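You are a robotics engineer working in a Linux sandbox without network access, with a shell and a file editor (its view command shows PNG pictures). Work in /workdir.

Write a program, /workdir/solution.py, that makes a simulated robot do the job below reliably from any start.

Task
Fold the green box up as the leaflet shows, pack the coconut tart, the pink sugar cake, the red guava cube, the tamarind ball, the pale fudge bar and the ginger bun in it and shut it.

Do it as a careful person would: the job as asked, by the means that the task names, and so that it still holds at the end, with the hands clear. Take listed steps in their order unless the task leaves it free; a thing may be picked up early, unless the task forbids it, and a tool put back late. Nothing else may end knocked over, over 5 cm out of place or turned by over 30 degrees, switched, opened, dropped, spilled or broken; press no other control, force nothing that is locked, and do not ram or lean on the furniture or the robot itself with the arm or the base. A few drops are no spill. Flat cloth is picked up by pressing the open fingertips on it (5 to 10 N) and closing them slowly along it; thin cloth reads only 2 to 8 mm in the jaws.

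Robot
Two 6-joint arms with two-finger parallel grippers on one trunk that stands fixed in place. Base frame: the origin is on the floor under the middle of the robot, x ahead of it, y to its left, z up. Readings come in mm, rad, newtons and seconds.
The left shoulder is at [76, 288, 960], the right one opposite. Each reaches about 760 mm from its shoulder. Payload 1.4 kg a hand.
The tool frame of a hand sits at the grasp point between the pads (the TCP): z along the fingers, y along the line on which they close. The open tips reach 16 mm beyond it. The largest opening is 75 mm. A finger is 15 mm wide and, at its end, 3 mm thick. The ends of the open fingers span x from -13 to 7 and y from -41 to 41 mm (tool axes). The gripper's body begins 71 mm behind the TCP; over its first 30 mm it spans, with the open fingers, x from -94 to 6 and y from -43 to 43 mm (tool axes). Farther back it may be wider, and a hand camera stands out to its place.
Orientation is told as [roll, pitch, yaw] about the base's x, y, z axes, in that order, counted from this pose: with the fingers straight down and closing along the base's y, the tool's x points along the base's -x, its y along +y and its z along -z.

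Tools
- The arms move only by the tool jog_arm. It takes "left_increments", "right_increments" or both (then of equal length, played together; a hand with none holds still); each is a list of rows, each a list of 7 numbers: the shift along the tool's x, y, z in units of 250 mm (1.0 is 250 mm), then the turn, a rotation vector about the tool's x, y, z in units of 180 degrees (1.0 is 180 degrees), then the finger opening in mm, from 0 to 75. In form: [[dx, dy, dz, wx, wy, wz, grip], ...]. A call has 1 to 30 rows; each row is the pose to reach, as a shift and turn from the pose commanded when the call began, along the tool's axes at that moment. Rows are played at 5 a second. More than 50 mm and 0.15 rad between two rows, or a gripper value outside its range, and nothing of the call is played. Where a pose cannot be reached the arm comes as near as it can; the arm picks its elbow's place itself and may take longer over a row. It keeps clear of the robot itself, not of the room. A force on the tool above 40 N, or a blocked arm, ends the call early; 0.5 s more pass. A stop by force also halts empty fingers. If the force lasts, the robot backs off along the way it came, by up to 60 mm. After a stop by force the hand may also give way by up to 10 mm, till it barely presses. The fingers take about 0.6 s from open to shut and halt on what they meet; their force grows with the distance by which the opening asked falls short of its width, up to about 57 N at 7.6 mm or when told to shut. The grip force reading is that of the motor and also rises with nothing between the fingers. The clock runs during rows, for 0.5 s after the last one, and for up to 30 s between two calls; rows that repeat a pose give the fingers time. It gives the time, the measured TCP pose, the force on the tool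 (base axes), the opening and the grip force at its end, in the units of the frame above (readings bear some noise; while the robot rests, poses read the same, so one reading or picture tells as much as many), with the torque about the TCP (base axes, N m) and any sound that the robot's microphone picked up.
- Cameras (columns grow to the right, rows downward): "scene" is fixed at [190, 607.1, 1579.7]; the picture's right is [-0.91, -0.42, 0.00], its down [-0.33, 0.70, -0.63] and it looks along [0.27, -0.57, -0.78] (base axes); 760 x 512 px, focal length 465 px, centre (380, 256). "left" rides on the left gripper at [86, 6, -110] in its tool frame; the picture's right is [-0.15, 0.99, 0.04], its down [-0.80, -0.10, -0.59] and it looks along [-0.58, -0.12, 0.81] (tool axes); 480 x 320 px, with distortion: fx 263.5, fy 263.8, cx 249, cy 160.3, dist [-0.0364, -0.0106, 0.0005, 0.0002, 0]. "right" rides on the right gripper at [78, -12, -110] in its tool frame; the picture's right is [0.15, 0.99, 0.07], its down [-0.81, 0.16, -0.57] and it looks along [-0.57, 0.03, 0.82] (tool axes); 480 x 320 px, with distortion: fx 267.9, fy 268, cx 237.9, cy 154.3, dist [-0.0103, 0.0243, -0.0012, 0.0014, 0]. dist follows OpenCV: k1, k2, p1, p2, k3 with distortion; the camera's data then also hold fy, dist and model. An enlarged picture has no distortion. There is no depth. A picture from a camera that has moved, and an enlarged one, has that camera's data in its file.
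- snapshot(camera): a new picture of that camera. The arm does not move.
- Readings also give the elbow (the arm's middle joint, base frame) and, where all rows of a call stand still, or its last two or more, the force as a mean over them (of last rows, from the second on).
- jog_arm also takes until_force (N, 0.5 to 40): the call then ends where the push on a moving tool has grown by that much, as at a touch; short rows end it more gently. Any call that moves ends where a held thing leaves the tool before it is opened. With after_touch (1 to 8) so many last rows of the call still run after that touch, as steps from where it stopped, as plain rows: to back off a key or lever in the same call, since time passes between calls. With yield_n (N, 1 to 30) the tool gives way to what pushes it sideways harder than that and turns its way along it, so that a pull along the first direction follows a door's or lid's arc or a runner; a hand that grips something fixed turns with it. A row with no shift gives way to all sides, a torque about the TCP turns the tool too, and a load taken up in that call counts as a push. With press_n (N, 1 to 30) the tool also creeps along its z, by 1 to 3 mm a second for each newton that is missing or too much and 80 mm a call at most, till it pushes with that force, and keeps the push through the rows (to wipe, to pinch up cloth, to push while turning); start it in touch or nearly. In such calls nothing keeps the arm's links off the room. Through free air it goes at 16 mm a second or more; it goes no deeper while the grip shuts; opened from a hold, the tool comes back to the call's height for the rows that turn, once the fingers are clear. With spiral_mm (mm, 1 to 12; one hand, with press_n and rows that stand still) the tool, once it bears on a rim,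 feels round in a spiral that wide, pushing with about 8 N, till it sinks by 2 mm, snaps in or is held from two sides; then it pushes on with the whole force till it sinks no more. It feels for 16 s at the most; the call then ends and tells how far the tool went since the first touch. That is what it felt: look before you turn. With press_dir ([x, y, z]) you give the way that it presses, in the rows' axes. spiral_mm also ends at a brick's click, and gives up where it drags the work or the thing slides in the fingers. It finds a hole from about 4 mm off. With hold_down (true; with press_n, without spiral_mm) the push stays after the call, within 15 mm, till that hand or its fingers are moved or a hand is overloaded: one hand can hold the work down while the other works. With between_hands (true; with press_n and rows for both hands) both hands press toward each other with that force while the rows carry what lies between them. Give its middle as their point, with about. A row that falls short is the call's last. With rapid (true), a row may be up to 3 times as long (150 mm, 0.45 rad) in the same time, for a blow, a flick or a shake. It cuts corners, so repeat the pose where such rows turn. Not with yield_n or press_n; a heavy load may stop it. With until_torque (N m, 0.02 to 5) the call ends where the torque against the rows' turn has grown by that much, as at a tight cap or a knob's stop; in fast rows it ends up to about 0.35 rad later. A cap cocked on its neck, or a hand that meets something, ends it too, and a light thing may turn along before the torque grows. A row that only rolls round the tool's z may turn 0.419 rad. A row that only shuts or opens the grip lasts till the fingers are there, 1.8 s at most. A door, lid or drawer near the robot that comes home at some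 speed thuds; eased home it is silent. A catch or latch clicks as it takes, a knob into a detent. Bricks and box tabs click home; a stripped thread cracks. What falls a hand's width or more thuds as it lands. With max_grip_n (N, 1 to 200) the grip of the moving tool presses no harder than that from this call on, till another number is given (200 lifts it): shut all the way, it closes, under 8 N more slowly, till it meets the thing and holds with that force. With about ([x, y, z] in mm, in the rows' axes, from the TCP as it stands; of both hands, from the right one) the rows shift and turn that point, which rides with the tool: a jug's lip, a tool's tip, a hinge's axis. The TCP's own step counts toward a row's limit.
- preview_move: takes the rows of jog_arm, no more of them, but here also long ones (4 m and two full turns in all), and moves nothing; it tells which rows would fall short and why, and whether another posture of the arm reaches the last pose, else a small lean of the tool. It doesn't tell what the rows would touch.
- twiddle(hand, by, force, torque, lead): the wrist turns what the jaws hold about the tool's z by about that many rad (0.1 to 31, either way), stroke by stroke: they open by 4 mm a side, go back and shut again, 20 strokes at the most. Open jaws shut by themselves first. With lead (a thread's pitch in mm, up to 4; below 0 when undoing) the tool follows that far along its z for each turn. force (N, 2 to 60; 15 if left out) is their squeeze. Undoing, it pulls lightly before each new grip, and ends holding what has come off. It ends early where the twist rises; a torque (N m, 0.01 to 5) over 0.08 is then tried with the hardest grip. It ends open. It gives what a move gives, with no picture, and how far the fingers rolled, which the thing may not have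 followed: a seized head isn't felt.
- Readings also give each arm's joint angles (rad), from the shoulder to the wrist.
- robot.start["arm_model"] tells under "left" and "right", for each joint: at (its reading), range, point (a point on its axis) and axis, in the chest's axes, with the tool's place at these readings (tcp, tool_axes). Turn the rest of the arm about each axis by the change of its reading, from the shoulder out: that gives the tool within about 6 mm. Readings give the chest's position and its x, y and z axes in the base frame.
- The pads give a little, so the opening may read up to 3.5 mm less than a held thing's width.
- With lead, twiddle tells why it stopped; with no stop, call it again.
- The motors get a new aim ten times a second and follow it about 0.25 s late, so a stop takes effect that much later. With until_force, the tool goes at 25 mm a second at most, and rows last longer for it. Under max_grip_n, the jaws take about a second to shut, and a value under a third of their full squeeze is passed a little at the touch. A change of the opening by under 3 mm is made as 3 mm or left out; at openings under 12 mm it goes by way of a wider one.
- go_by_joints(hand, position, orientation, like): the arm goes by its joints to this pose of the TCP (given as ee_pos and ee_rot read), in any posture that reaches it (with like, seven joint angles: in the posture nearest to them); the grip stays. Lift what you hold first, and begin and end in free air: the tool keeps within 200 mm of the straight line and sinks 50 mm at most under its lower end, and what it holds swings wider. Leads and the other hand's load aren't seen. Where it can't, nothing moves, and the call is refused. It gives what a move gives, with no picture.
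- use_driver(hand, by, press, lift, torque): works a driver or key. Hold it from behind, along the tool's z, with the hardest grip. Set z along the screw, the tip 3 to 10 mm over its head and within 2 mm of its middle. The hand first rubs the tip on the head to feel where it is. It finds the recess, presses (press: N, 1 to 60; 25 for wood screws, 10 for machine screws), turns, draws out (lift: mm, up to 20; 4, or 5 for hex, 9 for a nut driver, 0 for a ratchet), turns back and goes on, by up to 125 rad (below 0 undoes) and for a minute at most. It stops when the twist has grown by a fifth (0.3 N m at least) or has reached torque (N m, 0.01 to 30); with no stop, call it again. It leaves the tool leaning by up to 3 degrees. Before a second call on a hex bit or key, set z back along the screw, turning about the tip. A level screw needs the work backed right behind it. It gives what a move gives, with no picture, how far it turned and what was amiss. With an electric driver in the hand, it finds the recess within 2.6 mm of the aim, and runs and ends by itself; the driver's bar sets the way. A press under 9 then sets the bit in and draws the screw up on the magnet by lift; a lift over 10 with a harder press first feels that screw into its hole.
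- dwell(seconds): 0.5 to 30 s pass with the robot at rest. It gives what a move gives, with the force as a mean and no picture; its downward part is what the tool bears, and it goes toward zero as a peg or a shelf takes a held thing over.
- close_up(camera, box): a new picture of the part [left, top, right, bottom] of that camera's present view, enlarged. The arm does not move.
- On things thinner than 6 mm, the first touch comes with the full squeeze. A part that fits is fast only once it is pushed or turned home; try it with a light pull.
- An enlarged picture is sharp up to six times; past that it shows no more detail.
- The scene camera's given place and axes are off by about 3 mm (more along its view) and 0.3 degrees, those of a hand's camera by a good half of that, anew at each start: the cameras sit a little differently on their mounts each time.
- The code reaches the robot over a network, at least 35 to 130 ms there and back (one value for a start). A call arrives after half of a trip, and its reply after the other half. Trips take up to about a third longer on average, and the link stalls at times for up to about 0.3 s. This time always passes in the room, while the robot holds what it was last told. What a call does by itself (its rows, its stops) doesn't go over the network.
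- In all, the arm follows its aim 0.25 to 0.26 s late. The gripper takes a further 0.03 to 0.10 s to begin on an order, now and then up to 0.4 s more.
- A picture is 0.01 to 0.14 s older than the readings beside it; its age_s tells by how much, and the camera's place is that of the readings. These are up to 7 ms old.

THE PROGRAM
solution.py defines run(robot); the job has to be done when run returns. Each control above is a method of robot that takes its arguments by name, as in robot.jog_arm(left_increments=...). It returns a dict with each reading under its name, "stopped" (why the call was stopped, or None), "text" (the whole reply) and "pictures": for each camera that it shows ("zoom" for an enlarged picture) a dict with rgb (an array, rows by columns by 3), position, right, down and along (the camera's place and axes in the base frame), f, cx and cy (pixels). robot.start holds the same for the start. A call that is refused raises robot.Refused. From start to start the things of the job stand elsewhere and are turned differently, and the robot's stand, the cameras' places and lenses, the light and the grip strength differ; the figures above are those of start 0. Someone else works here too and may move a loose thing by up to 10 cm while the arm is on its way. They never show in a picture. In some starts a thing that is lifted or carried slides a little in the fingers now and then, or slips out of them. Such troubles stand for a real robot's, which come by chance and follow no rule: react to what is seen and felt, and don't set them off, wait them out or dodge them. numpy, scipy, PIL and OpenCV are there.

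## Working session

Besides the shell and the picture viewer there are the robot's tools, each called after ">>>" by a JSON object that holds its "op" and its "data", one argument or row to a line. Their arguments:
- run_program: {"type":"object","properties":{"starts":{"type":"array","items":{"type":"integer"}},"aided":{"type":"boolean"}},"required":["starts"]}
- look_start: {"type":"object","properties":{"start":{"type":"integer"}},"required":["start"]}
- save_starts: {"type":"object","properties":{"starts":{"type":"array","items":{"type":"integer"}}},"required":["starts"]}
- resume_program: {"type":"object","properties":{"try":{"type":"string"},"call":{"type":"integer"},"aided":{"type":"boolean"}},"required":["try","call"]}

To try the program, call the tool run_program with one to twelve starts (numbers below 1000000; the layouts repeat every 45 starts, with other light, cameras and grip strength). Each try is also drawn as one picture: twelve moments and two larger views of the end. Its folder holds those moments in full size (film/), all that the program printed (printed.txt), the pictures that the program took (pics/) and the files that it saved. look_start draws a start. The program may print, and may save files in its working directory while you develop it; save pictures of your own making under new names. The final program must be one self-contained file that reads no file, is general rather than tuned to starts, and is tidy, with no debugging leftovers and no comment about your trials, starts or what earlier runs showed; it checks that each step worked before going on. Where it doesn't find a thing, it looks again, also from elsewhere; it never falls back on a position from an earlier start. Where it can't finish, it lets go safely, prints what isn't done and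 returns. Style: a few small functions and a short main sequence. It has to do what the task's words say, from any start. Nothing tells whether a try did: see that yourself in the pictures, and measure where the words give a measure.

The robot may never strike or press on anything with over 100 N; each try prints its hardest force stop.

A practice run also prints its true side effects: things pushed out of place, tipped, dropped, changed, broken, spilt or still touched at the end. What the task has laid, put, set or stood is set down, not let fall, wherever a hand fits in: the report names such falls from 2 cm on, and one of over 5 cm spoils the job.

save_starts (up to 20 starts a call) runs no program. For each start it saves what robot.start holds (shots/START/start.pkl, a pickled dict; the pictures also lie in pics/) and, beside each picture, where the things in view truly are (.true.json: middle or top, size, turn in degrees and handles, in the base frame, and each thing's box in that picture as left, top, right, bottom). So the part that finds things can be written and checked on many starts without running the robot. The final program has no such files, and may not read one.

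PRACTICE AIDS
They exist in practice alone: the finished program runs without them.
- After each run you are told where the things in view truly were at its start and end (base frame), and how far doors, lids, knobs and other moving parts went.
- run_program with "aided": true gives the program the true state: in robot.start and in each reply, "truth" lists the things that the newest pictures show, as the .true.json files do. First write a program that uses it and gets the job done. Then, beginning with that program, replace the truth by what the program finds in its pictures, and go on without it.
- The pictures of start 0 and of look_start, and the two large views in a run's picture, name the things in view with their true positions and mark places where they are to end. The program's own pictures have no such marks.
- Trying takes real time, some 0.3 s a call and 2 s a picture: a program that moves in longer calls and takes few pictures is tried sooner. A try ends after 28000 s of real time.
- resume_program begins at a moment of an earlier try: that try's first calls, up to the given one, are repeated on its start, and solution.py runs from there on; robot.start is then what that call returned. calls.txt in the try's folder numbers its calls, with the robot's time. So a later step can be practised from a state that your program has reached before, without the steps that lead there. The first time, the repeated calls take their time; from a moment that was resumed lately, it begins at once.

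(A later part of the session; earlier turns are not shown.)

>>> {"op": "run_program", "data": {
  "starts": [90,92,93,94,96,97,100,103]
}}

```text
start 90: the program ran to its end; ended at 1886 s after 888 calls; force stops 1, the hardest at 69 N; side effects: none; picture: runs/149_start90/film.png
truly, at the start (base frame, mm): green box middle [428.0, 93.0, 738.0], turned 19.0 degrees; coconut tart middle [664.0, -187.0, 751.0], turned -24.0 degrees; green box inside top [427.0, 95.0, 739.0], turned 19.0 degrees; pink sugar cake middle [620.0, -255.0, 752.0], turned -53.0 degrees; red guava cube middle [514.0, -202.0, 752.0], turned 165.0 degrees; tamarind ball middle [566.0, -325.0, 753.0], turned 88.0 degrees; pale fudge bar middle [590.0, -146.0, 750.0], turned -166.0 degrees; ginger bun middle [499.0, -278.0, 752.0], turned 173.0 degrees; green box left side middle [307.0, 51.0, 738.0], turned to 0.0 degrees (shut 90.0, open 0.0); green box left back ear middle [273.0, 149.0, 738.0], turned to 0.0 degrees (shut 90.0, open 0.0); green box left front ear middle [341.0, -48.0, 738.0], turned to 0.0 degrees (shut 90.0, open 0.0); green box back wall middle [394.0, 191.0, 738.0], turned to -0.0 degrees (shut 90.0, open 0.0); green box front wall middle [462.0, -4.0, 738.0], turned to -0.0 degrees (shut 90.0, open 0.0); green box left lid wing middle [249.0, 248.0, 738.0], turned to 0.0 degrees (shut 90.0, open 0.0); green box wall top middle [470.0, -28.0, 738.0], turned to -0.0 degrees (shut 90.0, open 0.0); green box inner wall middle [478.0, -51.0, 738.0], turned to 0.0 degrees (shut 90.0, open 0.0)
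truly, at the end (base frame, mm): green box middle [422.0, 205.0, 738.0], turned 62.0 degrees; coconut tart middle [417.0, 142.0, 750.0], turned 84.0 degrees; green box inside top [420.0, 206.0, 739.0], turned 62.0 degrees; pink sugar cake middle [447.0, 191.0, 751.0], turned 123.0 degrees; red guava cube middle [360.0, 169.0, 751.0], turned -66.0 degrees; tamarind ball middle [390.0, 231.0, 752.0], turned -149.0 degrees; pale fudge bar middle [478.0, 240.0, 749.0], turned -68.0 degrees; ginger bun middle [418.0, 283.0, 751.0], turned -50.0 degrees; green box right back ear middle [390.0, 315.0, 760.0], turned to 89.7 degrees (shut 90.0, open 0.0); green box back wall middle [349.0, 243.0, 760.0], turned to 88.8 degrees (shut 90.0, open 0.0); green box right lid wing middle [466.0, 298.0, 761.0], turned to 87.4 degrees (shut 90.0, open 0.0); green box lid middle [416.0, 208.0, 777.0], turned to 93.8 degrees (shut 90.0, open 0.0); green box right side middle [471.0, 300.0, 760.0], turned to 89.5 degrees (shut 90.0, open 0.0); green box left back ear middle [314.0, 169.0, 760.0], turned to 89.7 degrees (shut 90.0, open 0.0); green box wall top middle [491.0, 169.0, 782.0], turned to 79.5 degrees (shut 90.0, open 0.0); green box left lid wing middle [371.0, 116.0, 761.0], turned to 87.4 degrees (shut 90.0, open 0.0)
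truly, parts that move: green box left side turns from 90 (shut) to 0 (open) degrees: 0 at the start, 0 to 134.9 on the way, 89.5 at the end; green box left back ear turns from 90 (shut) to 0 (open) degrees: 0 at the start, -1.4 to 149.4 on the way, 89.7 at the end; green box left front ear turns from 90 (shut) to 0 (open) degrees: 0 at the start, -1.4 to 148.6 on the way, 89.5 at the end; green box back wall turns from 90 (shut) to 0 (open) degrees: -0 at the start, -0.7 to 88.8 on the way, 88.8 at the end; green box front wall turns from 90 (shut) to 0 (open) degrees: -0 at the start, -0.8 to 91.5 on the way, 89.4 at the end; green box left lid wing turns from 90 (shut) to 0 (open) degrees: 0 at the start, 0 to 96.6 on the way, 87.4 at the end; green box wall top turns from 90 (shut) to 0 (open) degrees: -0 at the start, -0.1 to 97.6 on the way, 79.5 at the end; green box inner wall turns from 90 (shut) to 0 (open) degrees: 0 at the start, 0 to 111.6 on the way, 99.4 at the end
shut: left hand out of reach, approached as far as the arm can: row 1 (row 1: the arm can't take that pose from this posture; short by 0.0 mm and 0.052 rad)
The box is folded, packed and shut.

start 92: the program ran to its end; ended at 1711 s after 851 calls; force stops 0; side effects: none; picture: runs/149_start92/film.png
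truly, at the start (base frame, mm): green box middle [454.0, 43.0, 740.0], turned 21.0 degrees; coconut tart middle [495.0, -316.0, 753.0], turned 88.0 degrees; green box inside top [453.0, 44.0, 742.0], turned 21.0 degrees; pink sugar cake middle [440.0, -214.0, 755.0], turned 171.0 degrees; red guava cube middle [369.0, -251.0, 755.0], turned -102.0 degrees; tamarind ball middle [427.0, -287.0, 757.0], turned 91.0 degrees; pale fudge bar middle [538.0, -268.0, 752.0], turned 150.0 degrees; ginger bun middle [393.0, -175.0, 755.0], turned 69.0 degrees; green box left back ear middle [298.0, 92.0, 740.0], turned to 0.0 degrees (shut 90.0, open 0.0); green box left side middle [334.0, -4.0, 740.0], turned to 0.0 degrees (shut 90.0, open 0.0); green box left lid wing middle [270.0, 190.0, 740.0], turned to 0.0 degrees (shut 90.0, open 0.0); green box back wall middle [417.0, 139.0, 740.0], turned to -0.0 degrees (shut 90.0, open 0.0); green box left front ear middle [373.0, -102.0, 740.0], turned to 0.0 degrees (shut 90.0, open 0.0); green box lid middle [381.0, 230.0, 740.0], turned to 0.0 degrees (shut 90.0, open 0.0); green box front wall middle [491.0, -53.0, 740.0], turned to -0.0 degrees (shut 90.0, open 0.0); green box wall top middle [500.0, -77.0, 740.0], turned to -0.0 degrees (shut 90.0, open 0.0)
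truly, at the end (base frame, mm): green box middle [419.0, 203.0, 740.0], turned 65.0 degrees; coconut tart middle [434.0, 172.0, 752.0], turned -176.0 degrees; green box inside top [417.0, 204.0, 742.0], turned 65.0 degrees; pink sugar cake middle [408.0, 123.0, 754.0], turned -49.0 degrees; red guava cube middle [403.0, 247.0, 754.0], turned 29.0 degrees; tamarind ball middle [457.0, 229.0, 757.0], turned -154.0 degrees; pale fudge bar middle [378.0, 203.0, 752.0], turned -54.0 degrees; ginger bun middle [371.0, 147.0, 754.0], turned 138.0 degrees; green box right back ear middle [382.0, 311.0, 762.0], turned to 89.5 degrees (shut 90.0, open 0.0); green box back wall middle [344.0, 238.0, 762.0], turned to 88.9 degrees (shut 90.0, open 0.0); green box right lid wing middle [458.0, 298.0, 764.0], turned to 87.5 degrees (shut 90.0, open 0.0); green box right side middle [463.0, 300.0, 762.0], turned to 89.9 degrees (shut 90.0, open 0.0); green box lid middle [414.0, 206.0, 780.0], turned to 93.6 degrees (shut 90.0, open 0.0); baking tray middle [446.0, -262.0, 743.0], turned -112.0 degrees; green box left back ear middle [314.0, 161.0, 762.0], turned to 90.9 degrees (shut 90.0, open 0.0); green box wall top middle [490.0, 171.0, 784.0], turned to 81.1 degrees (shut 90.0, open 0.0)
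truly, parts that move: green box left back ear turns from 90 (shut) to 0 (open) degrees: 0 at the start, -3.2 to 148.7 on the way, 90.9 at the end; green box left side turns from 90 (shut) to 0 (open) degrees: 0 at the start, 0 to 136.6 on the way, 89.5 at the end; green box left lid wing turns from 90 (shut) to 0 (open) degrees: 0 at the start, 0 to 95 on the way, 87.4 at the end; green box back wall turns from 90 (shut) to 0 (open) degrees: -0 at the start, -2.5 to 88.9 on the way, 88.9 at the end; green box left front ear turns from 90 (shut) to 0 (open) degrees: 0 at the start, -3 to 149.3 on the way, 89.5 at the end; green box lid turns from 90 (shut) to 0 (open) degrees: 0 at the start, -0.4 to 93.6 on the way, 93.6 at the end; green box front wall turns from 90 (shut) to 0 (open) degrees: -0 at the start, -2.2 to 91.2 on the way, 89.4 at the end; green box wall top turns from 90 (shut) to 0 (open) degrees: -0 at the start, -0.1 to 98 on the way, 81.1 at the end
The box is folded, packed and shut.

start 93: the program ran to its end; ended at 2138 s after 1082 calls; force stops 0; side effects: none; picture: runs/149_start93/film.png
truly, at the start (base frame, mm): green box middle [376.0, 155.0, 751.0], turned 4.0 degrees; coconut tart middle [526.0, -44.0, 764.0], turned 29.0 degrees; green box inside top [376.0, 157.0, 752.0], turned 4.0 degrees; pink sugar cake middle [627.0, -163.0, 764.0], turned 77.0 degrees; red guava cube middle [493.0, -156.0, 766.0], turned 115.0 degrees; tamarind ball middle [541.0, -110.0, 767.0], turned 178.0 degrees; pale fudge bar middle [462.0, -115.0, 764.0], turned 30.0 degrees; ginger bun middle [564.0, -185.0, 764.0], turned 91.0 degrees; green box left side middle [248.0, 146.0, 751.0], turned to 0.0 degrees (shut 90.0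, open 0.0); green box left front ear middle [256.0, 41.0, 751.0], turned to 0.0 degrees (shut 90.0, open 0.0); green box front wall middle [383.0, 52.0, 751.0], turned to -0.0 degrees (shut 90.0, open 0.0); green box wall top middle [385.0, 27.0, 751.0], turned to -0.0 degrees (shut 90.0, open 0.0); green box left back ear middle [241.0, 248.0, 751.0], turned to 0.0 degrees (shut 90.0, open 0.0); green box inner wall middle [387.0, 3.0, 751.0], turned to 0.0 degrees (shut 90.0, open 0.0); baking tray middle [535.0, -133.0, 753.0], turned 42.0 degrees; green box back wall middle [368.0, 258.0, 751.0], turned to -0.0 degrees (shut 90.0, open 0.0)
truly, at the end (base frame, mm): green box middle [382.0, 209.0, 751.0], turned 66.0 degrees; coconut tart middle [327.0, 171.0, 763.0], turned 95.0 degrees; green box inside top [381.0, 209.0, 752.0], turned 66.0 degrees; pink sugar cake middle [378.0, 149.0, 763.0], turned -142.0 degrees; red guava cube middle [429.0, 254.0, 765.0], turned -150.0 degrees; tamarind ball middle [355.0, 221.0, 766.0], turned -75.0 degrees; pale fudge bar middle [378.0, 273.0, 763.0], turned 120.0 degrees; ginger bun middle [404.0, 204.0, 763.0], turned -161.0 degrees; green box right back ear middle [344.0, 315.0, 773.0], turned to 91.3 degrees (shut 90.0, open 0.0); green box right lid wing middle [420.0, 305.0, 774.0], turned to 87.4 degrees (shut 90.0, open 0.0); green box right side middle [425.0, 307.0, 773.0], turned to 89.6 degrees (shut 90.0, open 0.0); green box back wall middle [307.0, 242.0, 773.0], turned to 88.4 degrees (shut 90.0, open 0.0); green box lid middle [377.0, 211.0, 791.0], turned to 94.2 degrees (shut 90.0, open 0.0); green box left back ear middle [278.0, 164.0, 773.0], turned to 91.3 degrees (shut 90.0, open 0.0); green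 box wall top middle [454.0, 177.0, 795.0], turned to 80.8 degrees (shut 90.0, open 0.0); green box lid flap middle [444.0, 182.0, 770.0], turned to 96.7 degrees (shut 90.0, open 0.0)
truly, parts that move: green box left side turns from 90 (shut) to 0 (open) degrees: 0 at the start, 0 to 134.2 on the way, 89.6 at the end; green box left front ear turns from 90 (shut) to 0 (open) degrees: 0 at the start, -0.7 to 149.3 on the way, 89.9 at the end; green box front wall turns from 90 (shut) to 0 (open) degrees: -0 at the start, -1 to 91.1 on the way, 89.4 at the end; green box wall top turns from 90 (shut) to 0 (open) degrees: -0 at the start, -0.1 to 98.9 on the way, 80.8 at the end; green box left back ear turns from 90 (shut) to 0 (open) degrees: 0 at the start, -0.6 to 148.7 on the way, 91.3 at the end; green box inner wall turns from 90 (shut) to 0 (open) degrees: 0 at the start, 0 to 111.3 on the way, 98.2 at the end; green box back wall turns from 90 (shut) to 0 (open) degrees: -0 at the start, -0.5 to 88.4 on the way, 88.4 at the end; green box left lid wing turns from 90 (shut) to 0 (open) degrees: 0 at the start, 0 to 114.8 on the way, 87.5 at the end
shut: the lid is not shut
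shut: the card does not give way
The box is folded, packed and shut.

start 94: the program ran to its end; ended at 1929 s after 965 calls; force stops 1, the hardest at 50 N; side effects: none; picture: runs/149_start94/film.png
truly, at the start (base frame, mm): green box middle [378.0, 124.0, 750.0], turned 30.0 degrees; coconut tart middle [407.0, -208.0, 762.0], turned -38.0 degrees; green box inside top [377.0, 126.0, 751.0], turned 30.0 degrees; pink sugar cake middle [273.0, -198.0, 763.0], turned 86.0 degrees; red guava cube middle [346.0, -104.0, 763.0], turned 24.0 degrees; tamarind ball middle [345.0, -191.0, 766.0], turned 157.0 degrees; pale fudge bar middle [438.0, -142.0, 762.0], turned -50.0 degrees; ginger bun middle [264.0, -104.0, 764.0], turned -49.0 degrees; green box left side middle [267.0, 60.0, 750.0], turned to 0.0 degrees (shut 90.0, open 0.0); baking tray middle [344.0, -158.0, 752.0], turned -92.0 degrees; green box left front ear middle [320.0, -31.0, 750.0], turned to 0.0 degrees (shut 90.0, open 0.0); green box left back ear middle [216.0, 149.0, 750.0], turned to 0.0 degrees (shut 90.0, open 0.0); green box front wall middle [430.0, 35.0, 750.0], turned to -0.0 degrees (shut 90.0, open 0.0); green box back wall middle [326.0, 214.0, 750.0], turned to -0.0 degrees (shut 90.0, open 0.0); green box wall top middle [443.0, 14.0, 750.0], turned to -0.0 degrees (shut 90.0, open 0.0); green box inner wall middle [455.0, -7.0, 750.0], turned to 0.0 degrees (shut 90.0, open 0.0)
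truly, at the end (base frame, mm): green box middle [415.0, 199.0, 750.0], turned 63.0 degrees; coconut tart middle [352.0, 160.0, 761.0], turned 62.0 degrees; green box inside top [414.0, 200.0, 751.0], turned 63.0 degrees; pink sugar cake middle [434.0, 185.0, 763.0], turned 122.0 degrees; red guava cube middle [378.0, 212.0, 763.0], turned 122.0 degrees; tamarind ball middle [403.0, 267.0, 765.0], turned -107.0 degrees; pale fudge bar middle [456.0, 239.0, 762.0], turned 114.0 degrees; ginger bun middle [406.0, 135.0, 763.0], turned 18.0 degrees; green box right back ear middle [382.0, 308.0, 771.0], turned to 89.8 degrees (shut 90.0, open 0.0); green box back wall middle [342.0, 236.0, 771.0], turned to 90.4 degrees (shut 90.0, open 0.0); green box right lid wing middle [459.0, 292.0, 773.0], turned to 87.5 degrees (shut 90.0, open 0.0); green box right side middle [463.0, 295.0, 771.0], turned to 89.9 degrees (shut 90.0, open 0.0); green box lid middle [411.0, 201.0, 789.0], turned to 92.2 degrees (shut 90.0, open 0.0); green box left back ear middle [308.0, 161.0, 771.0], turned to 89.8 degrees (shut 90.0, open 0.0); baking tray middle [345.0, -158.0, 752.0], turned -92.0 degrees; green box wall top middle [485.0, 164.0, 793.0], turned to 80.4 degrees (shut 90.0, open 0.0)
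truly, parts that move: green box left side turns from 90 (shut) to 0 (open) degrees: 0 at the start, 0 to 134.8 on the way, 89.4 at the end; green box left front ear turns from 90 (shut) to 0 (open) degrees: 0 at the start, -1.4 to 149 on the way, 89.5 at the end; green box left back ear turns from 90 (shut) to 0 (open) degrees: 0 at the start, -1.4 to 148.7 on the way, 89.8 at the end; green box front wall turns from 90 (shut) to 0 (open) degrees: -0 at the start, -1.3 to 91.3 on the way, 89.4 at the end; green box back wall turns from 90 (shut) to 0 (open) degrees: -0 at the start, -0.7 to 90.4 on the way, 90.4 at the end; green box wall top turns from 90 (shut) to 0 (open) degrees: -0 at the start, -0.1 to 97.7 on the way, 80.4 at the end; green box inner wall turns from 90 (shut) to 0 (open) degrees: 0 at the start, 0 to 111.7 on the way, 98.5 at the end; green box left lid wing turns from 90 (shut) to 0 (open) degrees: 0 at the start, 0 to 95.8 on the way, 87.4 at the end
sides_up: the fingers missed the panel
The box is folded, packed and shut.

start 96: the program ran to its end; ended at 1790 s after 871 calls; force stops 0; side effects: none; picture: runs/149_start96/film.png
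truly, at the start (base frame, mm): green box middle [412.0, 267.0, 751.0], turned 8.0 degrees; coconut tart middle [538.0, -245.0, 764.0], turned 42.0 degrees; green box inside top [412.0, 269.0, 752.0], turned 8.0 degrees; pink sugar cake middle [383.0, -142.0, 766.0], turned 143.0 degrees; red guava cube middle [463.0, -160.0, 766.0], turned -142.0 degrees; tamarind ball middle [503.0, -103.0, 768.0], turned -10.0 degrees; pale fudge bar middle [570.0, -125.0, 764.0], turned 159.0 degrees; ginger bun middle [419.0, -90.0, 766.0], turned 97.0 degrees; green box left front ear middle [300.0, 146.0, 751.0], turned to 0.0 degrees (shut 90.0, open 0.0); green box left side middle [285.0, 250.0, 751.0], turned to 0.0 degrees (shut 90.0, open 0.0); green box wall top middle [430.0, 140.0, 751.0], turned to -0.0 degrees (shut 90.0, open 0.0); green box front wall middle [426.0, 165.0, 751.0], turned to -0.0 degrees (shut 90.0, open 0.0); green box inner wall middle [433.0, 116.0, 751.0], turned to 0.0 degrees (shut 90.0, open 0.0); green box left back ear middle [272.0, 352.0, 751.0], turned to 0.0 degrees (shut 90.0, open 0.0); green box back wall middle [399.0, 370.0, 751.0], turned to -0.0 degrees (shut 90.0, open 0.0); green box right front ear middle [553.0, 180.0, 751.0], turned to 0.0 degrees (shut 90.0, open 0.0)
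truly, at the end (base frame, mm): green box middle [403.0, 202.0, 751.0], turned 65.0 degrees; coconut tart middle [446.0, 247.0, 762.0], turned 151.0 degrees; green box inside top [402.0, 202.0, 752.0], turned 65.0 degrees; pink sugar cake middle [395.0, 268.0, 764.0], turned -152.0 degrees; red guava cube middle [343.0, 168.0, 765.0], turned -64.0 degrees; tamarind ball middle [425.0, 192.0, 767.0], turned 85.0 degrees; pale fudge bar middle [399.0, 136.0, 763.0], turned -56.0 degrees; ginger bun middle [366.0, 219.0, 764.0], turned -170.0 degrees; green box right back ear middle [367.0, 309.0, 772.0], turned to 89.6 degrees (shut 90.0, open 0.0); green box back wall middle [329.0, 236.0, 773.0], turned to 90.0 degrees (shut 90.0, open 0.0); green box right lid wing middle [444.0, 296.0, 774.0], turned to 87.5 degrees (shut 90.0, open 0.0); green box right side middle [448.0, 298.0, 773.0], turned to 89.8 degrees (shut 90.0, open 0.0); green box lid middle [399.0, 204.0, 791.0], turned to 92.5 degrees (shut 90.0, open 0.0); green box left back ear middle [297.0, 160.0, 773.0], turned to 89.6 degrees (shut 90.0, open 0.0); green box wall top middle [474.0, 168.0, 795.0], turned to 80.8 degrees (shut 90.0, open 0.0); green box lid flap middle [465.0, 173.0, 770.0], turned to 97.5 degrees (shut 90.0, open 0.0)
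truly, parts that move: green box left front ear turns from 90 (shut) to 0 (open) degrees: 0 at the start, -1.3 to 149.1 on the way, 89.5 at the end; green box left side turns from 90 (shut) to 0 (open) degrees: 0 at the start, 0 to 134.7 on the way, 89.4 at the end; green box wall top turns from 90 (shut) to 0 (open) degrees: -0 at the start, -0.1 to 98.6 on the way, 80.8 at the end; green box front wall turns from 90 (shut) to 0 (open) degrees: -0 at the start, -1.3 to 91.1 on the way, 89.4 at the end; green box inner wall turns from 90 (shut) to 0 (open) degrees: 0 at the start, 0 to 111.1 on the way, 98.2 at the end; green box left back ear turns from 90 (shut) to 0 (open) degrees: 0 at the start, -1.4 to 148.5 on the way, 89.6 at the end; green box back wall turns from 90 (shut) to 0 (open) degrees: -0 at the start, -0.9 to 90 on the way, 90 at the end; green box right front ear turns from 90 (shut) to 0 (open) degrees: 0 at the start, -40.7 to 146.7 on the way, 89.6 at the end
The box is folded, packed and shut.

start 97: the program ran to its end; ended at 1852 s after 892 calls; force stops 0; side effects: none; picture: runs/149_start97/film.png
truly, at the start (base frame, mm): green box middle [317.0, 155.0, 734.0], turned -27.0 degrees; coconut tart middle [611.0, -345.0, 747.0], turned -88.0 degrees; green box inside top [318.0, 157.0, 735.0], turned -27.0 degrees; pink sugar cake middle [669.0, -341.0, 747.0], turned -69.0 degrees; red guava cube middle [548.0, -294.0, 749.0], turned 148.0 degrees; tamarind ball middle [621.0, -252.0, 751.0], turned 45.0 degrees; pale fudge bar middle [500.0, -249.0, 746.0], turned 10.0 degrees; ginger bun middle [599.0, -180.0, 747.0], turned 156.0 degrees; green box front wall middle [270.0, 63.0, 734.0], turned to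 -0.0 degrees (shut 90.0, open 0.0); green box wall top middle [259.0, 41.0, 734.0], turned to -0.0 degrees (shut 90.0, open 0.0); green box inner wall middle [248.0, 19.0, 734.0], turned to 0.0 degrees (shut 90.0, open 0.0); green box right front ear middle [384.0, 3.0, 734.0], turned to 0.0 degrees (shut 90.0, open 0.0); green box left front ear middle [156.0, 119.0, 734.0], turned to 0.0 degrees (shut 90.0, open 0.0); green box right side middle [432.0, 97.0, 734.0], turned to 0.0 degrees (shut 90.0, open 0.0); green box left side middle [203.0, 213.0, 734.0], turned to 0.0 degrees (shut 90.0, open 0.0); green box back wall middle [364.0, 247.0, 734.0], turned to -0.0 degrees (shut 90.0, open 0.0)
truly, at the end (base frame, mm): green box middle [421.0, 207.0, 734.0], turned 64.0 degrees; coconut tart middle [440.0, 198.0, 746.0], turned 37.0 degrees; green box inside top [419.0, 208.0, 735.0], turned 64.0 degrees; pink sugar cake middle [411.0, 150.0, 747.0], turned 34.0 degrees; red guava cube middle [387.0, 225.0, 749.0], turned -148.0 degrees; tamarind ball middle [361.0, 173.0, 750.0], turned 160.0 degrees; pale fudge bar middle [413.0, 276.0, 746.0], turned 117.0 degrees; ginger bun middle [466.0, 251.0, 746.0], turned -106.0 degrees; green box right back ear middle [388.0, 316.0, 756.0], turned to 91.2 degrees (shut 90.0, open 0.0); green box back wall middle [348.0, 243.0, 755.0], turned to 89.9 degrees (shut 90.0, open 0.0); green box right lid wing middle [464.0, 300.0, 759.0], turned to 87.3 degrees (shut 90.0, open 0.0); green box lid middle [416.0, 209.0, 776.0], turned to 90.9 degrees (shut 90.0, open 0.0); green box right side middle [468.0, 303.0, 755.0], turned to 89.1 degrees (shut 90.0, open 0.0); green box left back ear middle [314.0, 168.0, 756.0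], turned to 90.9 degrees (shut 90.0, open 0.0); green box wall top middle [491.0, 172.0, 777.0], turned to 79.7 degrees (shut 90.0, open 0.0); green box lid flap middle [483.0, 177.0, 757.0], turned to 96.9 degrees (shut 90.0, open 0.0)
truly, parts that move: green box front wall turns from 90 (shut) to 0 (open) degrees: -0 at the start, -1 to 91.2 on the way, 89.4 at the end; green box wall top turns from 90 (shut) to 0 (open) degrees: -0 at the start, -0.1 to 98.6 on the way, 79.7 at the end; green box inner wall turns from 90 (shut) to 0 (open) degrees: 0 at the start, 0 to 111.9 on the way, 99.2 at the end; green box right front ear turns from 90 (shut) to 0 (open) degrees: 0 at the start, -25.5 to 150.2 on the way, 89.8 at the end; green box left front ear turns from 90 (shut) to 0 (open) degrees: 0 at the start, -3 to 149.1 on the way, 89.5 at the end; green box right side turns from 90 (shut) to 0 (open) degrees: 0 at the start, 0 to 146.7 on the way, 89.1 at the end; green box left side turns from 90 (shut) to 0 (open) degrees: 0 at the start, 0 to 136.5 on the way, 89.1 at the end; green box back wall turns from 90 (shut) to 0 (open) degrees: -0 at the start, -1 to 89.9 on the way, 89.9 at the end
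The box is folded, packed and shut.

start 100: the program ran to its end; ended at 1755 s after 875 calls; force stops 0; side effects: none; picture: runs/149_start100/film.png
truly, at the start (base frame, mm): green box middle [437.0, 47.0, 744.0], turned 35.0 degrees; coconut tart middle [485.0, -327.0, 756.0], turned 31.0 degrees; green box inside top [436.0, 49.0, 745.0], turned 35.0 degrees; pink sugar cake middle [420.0, -251.0, 757.0], turned 68.0 degrees; red guava cube middle [337.0, -288.0, 758.0], turned 108.0 degrees; tamarind ball middle [389.0, -324.0, 760.0], turned 15.0 degrees; pale fudge bar middle [500.0, -278.0, 757.0], turned -34.0 degrees; ginger bun middle [339.0, -233.0, 757.0], turned -80.0 degrees; green box left back ear middle [273.0, 57.0, 744.0], turned to 0.0 degrees (shut 90.0, open 0.0); green box left side middle [332.0, -27.0, 744.0], turned to 0.0 degrees (shut 90.0, open 0.0); green box left lid wing middle [223.0, 146.0, 744.0], turned to 0.0 degrees (shut 90.0, open 0.0); green box back wall middle [378.0, 132.0, 744.0], turned to -0.0 degrees (shut 90.0, open 0.0); green box left front ear middle [393.0, -113.0, 744.0], turned to 0.0 degrees (shut 90.0, open 0.0); green box lid middle [321.0, 212.0, 744.0], turned to 0.0 degrees (shut 90.0, open 0.0); green box front wall middle [496.0, -37.0, 744.0], turned to -0.0 degrees (shut 90.0, open 0.0); green box wall top middle [511.0, -58.0, 744.0], turned to -0.0 degrees (shut 90.0, open 0.0)
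truly, at the end (base frame, mm): green box middle [403.0, 211.0, 744.0], turned 64.0 degrees; coconut tart middle [368.0, 221.0, 755.0], turned -140.0 degrees; green box inside top [401.0, 212.0, 745.0], turned 64.0 degrees; pink sugar cake middle [386.0, 280.0, 756.0], turned -152.0 degrees; red guava cube middle [454.0, 246.0, 757.0], turned -64.0 degrees; tamarind ball middle [393.0, 148.0, 759.0], turned 143.0 degrees; pale fudge bar middle [340.0, 174.0, 756.0], turned 114.0 degrees; ginger bun middle [421.0, 199.0, 756.0], turned 26.0 degrees; green box right back ear middle [369.0, 319.0, 765.0], turned to 89.8 degrees (shut 90.0, open 0.0); green box back wall middle [330.0, 247.0, 766.0], turned to 90.4 degrees (shut 90.0, open 0.0); green box right side middle [450.0, 307.0, 766.0], turned to 89.8 degrees (shut 90.0, open 0.0); green box lid middle [399.0, 213.0, 784.0], turned to 92.1 degrees (shut 90.0, open 0.0); baking tray middle [421.0, -285.0, 746.0], turned -102.0 degrees; green box left back ear middle [298.0, 171.0, 766.0], turned to 94.2 degrees (shut 90.0, open 0.0); green box wall top middle [473.0, 176.0, 788.0], turned to 80.7 degrees (shut 90.0, open 0.0); green box lid flap middle [464.0, 181.0, 763.0], turned to 97.2 degrees (shut 90.0, open 0.0)
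truly, parts that move: green box left back ear turns from 90 (shut) to 0 (open) degrees: 0 at the start, -5.3 to 149.6 on the way, 94.2 at the end; green box left side turns from 90 (shut) to 0 (open) degrees: 0 at the start, 0 to 137.9 on the way, 89.5 at the end; green box left lid wing turns from 90 (shut) to 0 (open) degrees: 0 at the start, 0 to 97.5 on the way, 87.4 at the end; green box back wall turns from 90 (shut) to 0 (open) degrees: -0 at the start, -0.9 to 90.4 on the way, 90.4 at the end; green box left front ear turns from 90 (shut) to 0 (open) degrees: 0 at the start, -5.1 to 148.8 on the way, 89.5 at the end; green box lid turns from 90 (shut) to 0 (open) degrees: 0 at the start, -0.3 to 92.1 on the way, 92.1 at the end; green box front wall turns from 90 (shut) to 0 (open) degrees: -0 at the start, -2.1 to 91.3 on the way, 89.4 at the end; green box wall top turns from 90 (shut) to 0 (open) degrees: -0 at the start, -0.1 to 98.6 on the way, 80.7 at the end
The box is folded, packed and shut.

start 103: the program ran to its end; ended at 1698 s after 844 calls; force stops 0; side effects: none; picture: runs/149_start103/film.png
truly, at the start (base frame, mm): green box middle [425.0, 213.0, 745.0], turned 41.0 degrees; coconut tart middle [551.0, -240.0, 758.0], turned 42.0 degrees; green box inside top [424.0, 214.0, 747.0], turned 41.0 degrees; pink sugar cake middle [496.0, -97.0, 760.0], turned 116.0 degrees; red guava cube middle [593.0, -151.0, 760.0], turned -15.0 degrees; tamarind ball middle [533.0, -166.0, 762.0], turned -146.0 degrees; pale fudge bar middle [618.0, -206.0, 759.0], turned -85.0 degrees; ginger bun middle [572.0, -94.0, 759.0], turned 158.0 degrees; green box left side middle [329.0, 128.0, 745.0], turned to 0.0 degrees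 (shut 90.0, open 0.0); green box left back ear middle [261.0, 205.0, 745.0], turned to 0.0 degrees (shut 90.0, open 0.0); green box left front ear middle [399.0, 49.0, 745.0], turned to 0.0 degrees (shut 90.0, open 0.0); green box back wall middle [357.0, 290.0, 745.0], turned to -0.0 degrees (shut 90.0, open 0.0); green box front wall middle [493.0, 135.0, 745.0], turned to -0.0 degrees (shut 90.0, open 0.0); green box wall top middle [510.0, 117.0, 745.0], turned to -0.0 degrees (shut 90.0, open 0.0); baking tray middle [574.0, -160.0, 748.0], turned -153.0 degrees; green box left lid wing middle [201.0, 287.0, 745.0], turned to 0.0 degrees (shut 90.0, open 0.0)
truly, at the end (base frame, mm): green box middle [417.0, 209.0, 745.0], turned 65.0 degrees; coconut tart middle [385.0, 225.0, 757.0], turned 165.0 degrees; green box inside top [416.0, 210.0, 747.0], turned 65.0 degrees; pink sugar cake middle [408.0, 279.0, 759.0], turned -151.0 degrees; red guava cube middle [436.0, 204.0, 759.0], turned 30.0 degrees; tamarind ball middle [362.0, 171.0, 761.0], turned -43.0 degrees; pale fudge bar middle [414.0, 149.0, 758.0], turned 36.0 degrees; ginger bun middle [464.0, 256.0, 758.0], turned -80.0 degrees; green box right back ear middle [382.0, 317.0, 767.0], turned to 89.7 degrees (shut 90.0, open 0.0); green box back wall middle [343.0, 244.0, 767.0], turned to 89.4 degrees (shut 90.0, open 0.0); green box right lid wing middle [458.0, 303.0, 769.0], turned to 87.4 degrees (shut 90.0, open 0.0); green box right side middle [463.0, 306.0, 767.0], turned to 89.4 degrees (shut 90.0, open 0.0); green box lid middle [412.0, 211.0, 785.0], turned to 93.1 degrees (shut 90.0, open 0.0); green box left back ear middle [311.0, 168.0, 767.0], turned to 89.7 degrees (shut 90.0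, open 0.0); green box wall top middle [488.0, 176.0, 789.0], turned to 81.0 degrees (shut 90.0, open 0.0); green box lid flap middle [479.0, 180.0, 765.0], turned to 96.7 degrees (shut 90.0, open 0.0)
truly, parts that move: green box left side turns from 90 (shut) to 0 (open) degrees: 0 at the start, 0 to 134.6 on the way, 89.4 at the end; green box left back ear turns from 90 (shut) to 0 (open) degrees: 0 at the start, -1.1 to 148.8 on the way, 89.7 at the end; green box left front ear turns from 90 (shut) to 0 (open) degrees: 0 at the start, -1 to 148.8 on the way, 89.6 at the end; green box back wall turns from 90 (shut) to 0 (open) degrees: -0 at the start, -0.8 to 89.4 on the way, 89.4 at the end; green box front wall turns from 90 (shut) to 0 (open) degrees: -0 at the start, -0.9 to 91 on the way, 89.4 at the end; green box wall top turns from 90 (shut) to 0 (open) degrees: -0 at the start, -0.1 to 99 on the way, 81 at the end; green box left lid wing turns from 90 (shut) to 0 (open) degrees: 0 at the start, 0 to 96.3 on the way, 87.4 at the end; green box inner wall turns from 90 (shut) to 0 (open) degrees: -0 at the start, -0 to 103.4 on the way, 98 at the end
The box is folded, packed and shut.
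```

View /workdir/runs/149_start93/film.png

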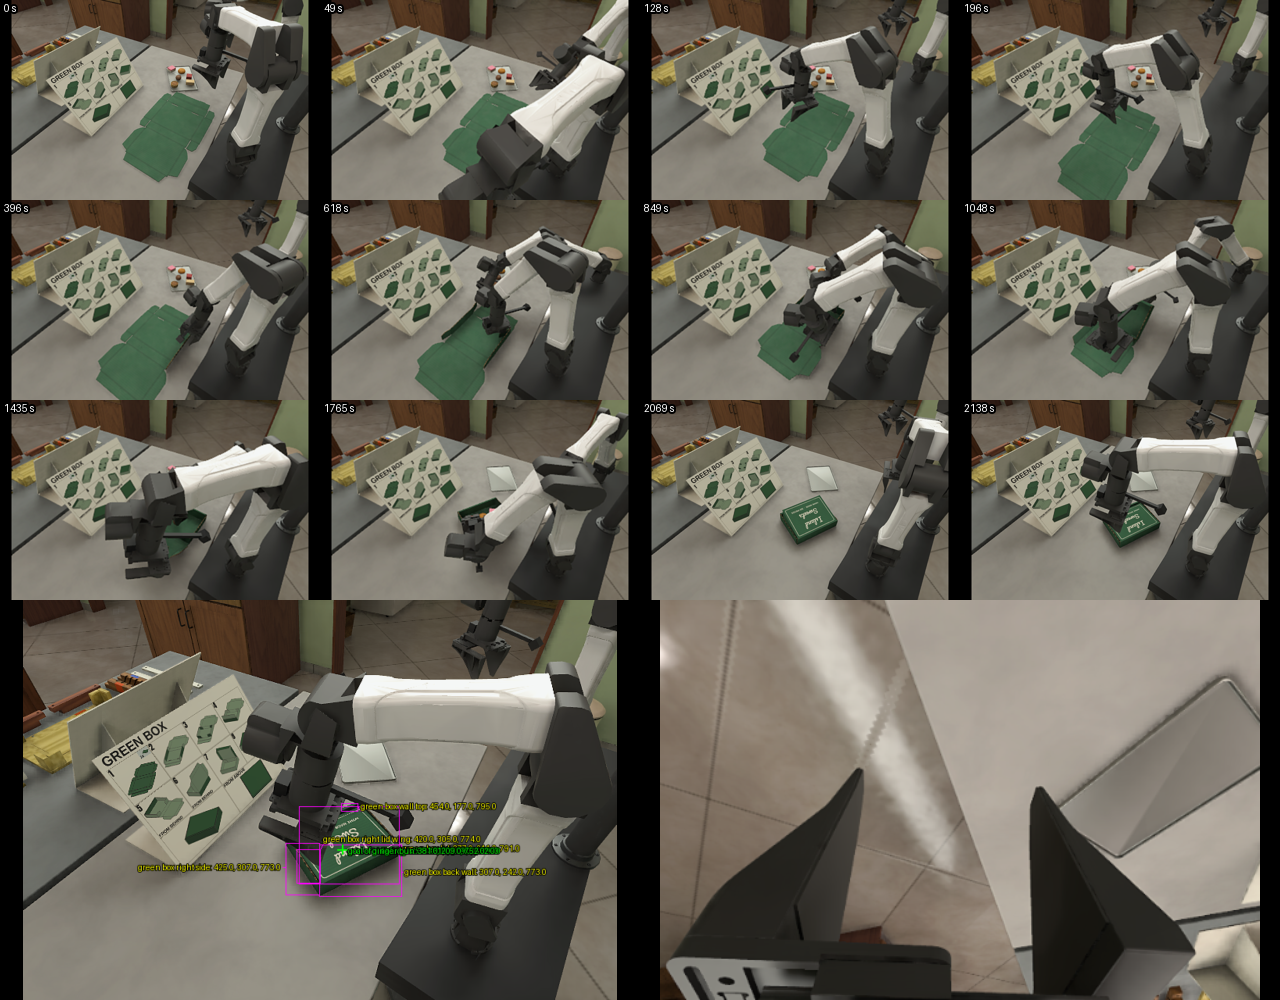

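```bash
cd /workdir; ls runs/149_start90; head -5 runs/149_start90/calls.txt | cut -c1-200; grep -n -i -E 'stop|limit|force' runs/149_start90/calls.txt | cut -c1-220 | head; grep -n -i -E 'stop|limit' runs/149_start94/calls.txt | cut -c1-220 | head
```

```text
calls.txt
film
film.png
pics
printed.txt
solution.py
1 2.2 s jog_arm
2 5.9 s jog_arm
3 6.1 s snapshot
4 12.0 s jog_arm
5 18.7 s jog_arm
```

```bash
cd /workdir && for s in 90 94 93; do echo == $s; grep -n go_by_joints runs/149_start$s/calls.txt | cut -c1-100; done; ls runs/149_start90/pics | grep png | tr '\n' ' ' | cut -c1-3000; cat dev/pm.py
```

```text
== 90
377:377 820.6 s go_by_joints
379:379 824.9 s go_by_joints
819:819 1731.7 s go_by_joints
824:824 1740.0 s go_by_joints
== 94
241:241 528.4 s go_by_joints
246:246 533.9 s go_by_joints
316:316 681.1 s go_by_joints
334:334 703.1 s go_by_joints
476:476 976.3 s go_by_joints
478:478 980.0 s go_by_joints
666:666 1382.7 s go_by_joints
687:687 1419.8 s go_by_joints
== 93
551:551 1148.5 s go_by_joints
608:608 1269.9 s go_by_joints
645:645 1339.1 s go_by_joints
000_left.png 000_right.png 000_scene.png 004_scene.png 010_right.png 013_right.png 015_right.png 017_right.png 020_right.png 023_right.png 025_right.png 028_right.png 032_right.png 034_right.png 037_right.png 039_right.png 042_right.png 044_right.png 047_right.png 050_right.png 052_right.png 057_left.png 059_left.png 063_left.png 065_left.png 068_left.png 072_left.png 075_left.png 077_left.png 079_left.png 083_left.png 085_left.png 088_left.png 090_left.png 093_left.png 095_left.png 099_left.png 101_scene.png 103_left.png 105_left.png 116_left.png 127_left.png 137_left.png 148_left.png 158_left.png 177_left.png 179_left.png 193_left.png 205_left.png 217_left.png 230_left.png 241_left.png 259_left.png 289_left.png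 321_left.png 350_left.png 429_left.png 445_left.png 447_left.png 457_left.png 469_left.png 479_left.png 496_left.png 498_left.png 507_left.png 517_left.png 526_left.png 545_left.png 547_left.png 557_left.png 567_left.png 577_left.png 587_left.png 604_left.png 613_left.png 626_left.png 629_left.png 632_right.png 634_right.png 637_right.png 648_left.png 652_right.png 654_right.png 657_right.png 677_left.png 680_right.png 682_right.png 685_right.png 706_left.png 709_right.png 711_right.png 713_right.png 716_right.png 736_left.png 739_right.png 741_right.png 743_right.png 746_right.png 764_left.png 767_right.png 769_right.png 771_right.png 773_right.png 778_right.png 798_left.png 801_right.png 803_right.png 805_right.png 807_right.png 811_right.png 829_left.png 832_right.png 834_right.png 836_right.png 838_right.png 841_right.png 858_left.png 873_left.png 890_scene.png 891_zoom.png 894_right.png 923_scene.png 924_zoom.png 927_right.png 943_scene.png 944_zoom.png 947_right.png 
# pm.py RUN_startS cols width n1 n2 ...
import sys,glob,cv2,numpy as np
cols,w=int(sys.argv[2]),int(sys.argv[3]);ims=[]
for n in sys.argv[4:]:
    f=glob.glob(f'/workdir/runs/{sys.argv[1]}/pics/{int(n):03d}_*.png')[0]
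    im=cv2.resize((255*(cv2.imread(f)/255.)**.7).astype(np.uint8),(w,w*2//3),interpolation=cv2.INTER_AREA);cv2.putText(im,n,(3,14),0,.5,(0,0,255),1);ims.append(im)
while len(ims)%cols: ims.append(ims[0]*0)
cv2.imwrite('/tmp/m.png',np.vstack([np.hstack(ims[i:i+cols]) for i in range(0,len(ims),cols)]))
```

```bash
cd /workdir && grep -H 'passed its limit' runs/1[0-4]*/log.txt | cut -c1-170 | tail -40
```

```text
runs/137_start12/log.txt:373 stop go stopped in row 3 (right hand): the force on the tool passed its limit at 40 N (the readings are from
runs/137_start12/log.txt:373 !! front_wall_over: stopped in row 3 (right hand): the force on the tool passed its limit at 40 N (the readings are from after the stop); the
runs/137_start12/log.txt:597 stop play stopped in row 22 (right hand): the force on the tool passed its limit at 40 N (the readings are fro
runs/137_start15/log.txt:182 stop go stopped in row 1 (left hand): the force on the tool passed its limit at 43 N (the readings are from 
runs/137_start46/log.txt:190 stop go stopped in row 6 (left hand): the force on the tool passed its limit at 41 N (the readings are from 
runs/137_start48/log.txt:531 stop go stopped in row 13 (right hand): the force on the tool passed its limit at 40 N (the readings are fro
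runs/137_start51/log.txt:110 stop go stopped in row 1 (left hand): the force on the tool passed its limit at 40 N (the readings are from 
runs/137_start51/log.txt:498 stop go stopped in row 6 (left hand): the force on the tool passed its limit at 40 N (the readings are from 
runs/137_start53/log.txt:109 stop go stopped in row 1 (left hand): the force on the tool passed its limit at 40 N (the readings are from 
runs/137_start53/log.txt:119 stop go stopped in row 1 (left hand): the force on the tool passed its limit at 40 N (the readings are from 
runs/137_start53/log.txt:132 stop go stopped in row 5 (left hand): the force on the tool passed its limit at 55 N (the readings are from 
runs/137_start9/log.txt:387 stop go stopped in row 13 (right hand): the force on the tool passed its limit at 40 N (the readings are fro
runs/138_start12/log.txt:372 stop go stopped in row 13 (right hand): the force on the tool passed its limit at 42 N (the readings are fro
runs/139_start0/log.txt:341 stop go stopped in row 28 (right hand): the force on the tool passed its limit at 60 N (the readings are fro
runs/139_start0/log.txt:346 stop go stopped in row 12 (right hand): the force on the tool passed its limit at 40 N (the readings are fro
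runs/139_start11/log.txt:353 stop go stopped in row 6 (right hand): the force on the tool passed its limit at 40 N (the readings are from
runs/139_start12/log.txt:377 stop go stopped in row 13 (right hand): the force on the tool passed its limit at 40 N (the readings are fro
runs/139_start19/log.txt:380 stop go stopped in row 14 (right hand): the force on the tool passed its limit at 40 N (the readings are fro
runs/139_start19/log.txt:391 stop go stopped in row 3 (right hand): the force on the tool passed its limit at 90 N (the readings are from
runs/139_start19/log.txt:391 !! front_wall_over: stopped in row 3 (right hand): the force on the tool passed its limit at 90 N (the readings are from after the stop); the
runs/139_start46/log.txt:144 stop go stopped in row 6 (left hand): the force on the tool passed its limit at 40 N (the readings are from 
runs/139_start46/log.txt:345 stop go stopped in row 30 (right hand): the force on the tool passed its limit at 69 N (the readings are fro
runs/139_start46/log.txt:364 stop go stopped in row 3 (right hand): the force on the tool passed its limit at 40 N (the readings are from
runs/139_start46/log.txt:364 !! front_wall_over: stopped in row 3 (right hand): the force on the tool passed its limit at 40 N (the readings are from after the stop); the
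runs/139_start46/log.txt:474 stop go stopped in row 9 (right hand): the force on the tool passed its limit at 40 N (the readings are from
runs/139_start46/log.txt:511 stop go stopped in row 3 (right hand): the force on the tool passed its limit at 48 N (the readings are from
runs/139_start46/log.txt:511 !! front_wall_over: stopped in row 3 (right hand): the force on the tool passed its limit at 48 N (the readings are from after the stop); the
runs/139_start51/log.txt:112 stop go stopped in row 1 (left hand): the force on the tool passed its limit at 43 N (the readings are from 
runs/139_start51/log.txt:132 stop go stopped in row 1 (left hand): the force on the tool passed its limit at 44 N (the readings are from 
runs/139_start51/log.txt:145 stop go stopped in row 6 (left hand): the force on the tool passed its limit at 40 N (the readings are from 
runs/139_start51/log.txt:377 stop go stopped in row 18 (right hand): the force on the tool passed its limit at 40 N (the readings are fro
runs/139_start51/log.txt:383 stop go stopped in row 13 (right hand): the force on the tool passed its limit at 40 N (the readings are fro
runs/143_start9/log.txt:538 stop go stopped in row 13 (right hand): the force on the tool passed its limit at 40 N (the readings are fro
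runs/145_start11/log.txt:129 stop go stopped in row 6 (left hand): the force on the tool passed its limit at 40 N (the readings are from 
runs/145_start46/log.txt:504 stop go stopped in row 6 (left hand): the force on the tool passed its limit at 40 N (the readings are from 
runs/145_start50/log.txt:554 stop go stopped in row 5 (left hand): the force on the tool passed its limit at 40 N (the readings are from 
runs/145_start53/log.txt:124 stop go stopped in row 5 (left hand): the force on the tool passed its limit at 43 N (the readings are from 
runs/145_start62/log.txt:129 stop go stopped in row 5 (left hand): the force on the tool passed its limit at 40 N (the readings are from 
runs/145_start64/log.txt:88 stop go stopped in row 1 (left hand): the force on the tool passed its limit at 40 N (the readings are from 
runs/145_start9/log.txt:415 stop go stopped in row 5 (right hand): the force on the tool passed its limit at 40 N (the readings are from
```

```bash
cd /workdir && for s in 90 92; do awk '{printf "%s:%.1f%s ", $1, $2-p, ($4=="jog_arm"?"":substr($4,1,2)); p=$2}' runs/149_start$s/calls.txt | tr ' ' '\n' > /tmp/c$s.txt; done; sed -n 305,382p /tmp/c90.txt | tr '\n' ' '; echo; echo; sed -n 270,360p /tmp/c92.txt | tr '\n' ' '
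```

```text
305:0.2sn 306:5.4 307:1.9 308:1.7 309:1.6 310:2.7 311:1.7 312:1.4 313:1.1 314:1.6 315:1.5 316:0.9 317:1.3 318:0.9 319:1.4 320:0.8 321:0.8 322:0.9 323:0.9 324:0.8 325:0.9 326:0.8 327:0.9 328:0.8 329:0.9 330:1.3 331:0.9 332:0.8 333:0.9 334:0.8 335:1.1 336:1.4 337:1.5 338:1.4 339:2.5 340:1.5 341:1.4 342:1.4 343:1.6 344:1.4 345:1.5 346:1.4 347:2.0 348:6.3 349:3.2 350:1.3 351:1.2 352:1.3 353:1.0 354:1.1 355:1.0 356:1.7 357:3.6 358:2.1 359:1.3 360:2.1 361:1.4 362:0.8 363:1.1 364:1.6 365:4.1 366:2.3 367:1.2 368:1.3 369:1.0 370:1.7 371:4.2 372:2.5 373:1.4 374:2.0 375:1.5 376:1.5 377:0.9go 378:3.4 379:0.9go 380:5.3 381:0.1sn 382:2.6 

270:6.6 271:1.0 272:2.8 273:1.5 274:1.4 275:1.7 276:1.9 277:1.2 278:0.0sn 279:3.6 280:1.7 281:1.0 282:1.0 283:1.6 284:1.6 285:1.9 286:1.8 287:1.8 288:1.3 289:2.3 290:0.7 291:1.0 292:0.8 293:0.8 294:1.0 295:0.8 296:0.7 297:6.6 298:0.8 299:2.7 300:2.1 301:1.4 302:1.7 303:1.4 304:3.6 305:0.0sn 306:5.2 307:1.7 308:1.6 309:1.6 310:2.1 311:1.8 312:1.3 313:1.0 314:1.1 315:1.4 316:0.8 317:0.7 318:1.3 319:0.9 320:1.2 321:0.8 322:0.7 323:0.8 324:0.7 325:0.8 326:0.8 327:0.7 328:0.8 329:0.8 330:0.7 331:0.8 332:0.8 333:0.8 334:1.5 335:1.3 336:1.4 337:2.1 338:1.4 339:1.4 340:1.3 341:1.4 342:6.6 343:0.9 344:3.2 345:1.1 346:1.2 347:1.2 348:0.9 349:1.6 350:3.5 351:2.0 352:1.3 353:2.0 354:1.3 355:1.4 356:2.9 357:5.1 358:0.1sn 359:2.4 360:1.8 
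```

```bash
cd /workdir && grep -h -B3 -A3 '^341 ' runs/139_start0/log.txt | cut -c1-200; grep -h -B3 -A3 '^345 ' runs/139_start46/log.txt | cut -c1-200;  grep -h '^391 !!' runs/139_start19/log.txt; grep -h 'heard' runs/145_*/log.txt | cut -c1-80 | head -30
```

```text
312 STEP front_wall_over t 677.2 real 855
316   pinch w 2.0 e [ 1. -0.  0.] f [0. 0. 0.]
339   follow w 39.6 e [ 0. -3. -8.] f [ 1.  5. -7.]
341 stop go stopped in row 28 (right hand): the force on the tool passed its limit at 60 N (the readings are fro
346 stop go stopped in row 12 (right hand): the force on the tool passed its limit at 40 N (the readings are fro
357 heard  click, click
367 look [383. 162.  -0.] err [-3.6 -5.1 -0.1] sup 0.89 {'front': (96, 89), 'top': (80, 79), 'inner': (98, 100), 'near side': (80, 89), 'far side': (90, 89)} 
315 STEP front_wall_over t 737.5 real 894
320   pinch w 1.9 e [-0.  0. -0.] f [0. 0. 0.]
343   follow w 39.7 e [-1. -3. -9.] f [ 1.  7. -7.]
345 stop go stopped in row 30 (right hand): the force on the tool passed its limit at 69 N (the readings are fro
364 stop go stopped in row 3 (right hand): the force on the tool passed its limit at 40 N (the readings are from
364 !! front_wall_over: stopped in row 3 (right hand): the force on the tool passed its limit at 40 N (the readings are from after the stop); the commanded pose is now the measured one
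378 look [384. 157.   0.] err [ 1.2 -0.4  0.1] sup 0.72 {'front': (46, 90), 'top': (27, 72), 'inner': (27, 107)} 
391 !! front_wall_over: stopped in row 3 (right hand): the force on the tool passed its limit at 90 N (the readings are from after the stop); the commanded pose is now the measured one
375 heard  click, click
372 heard  click, click
434 heard  click, click
376 heard  click, click
332 heard  click, click
348 heard  click, click
377 heard  click, click
426 heard  click, click
```

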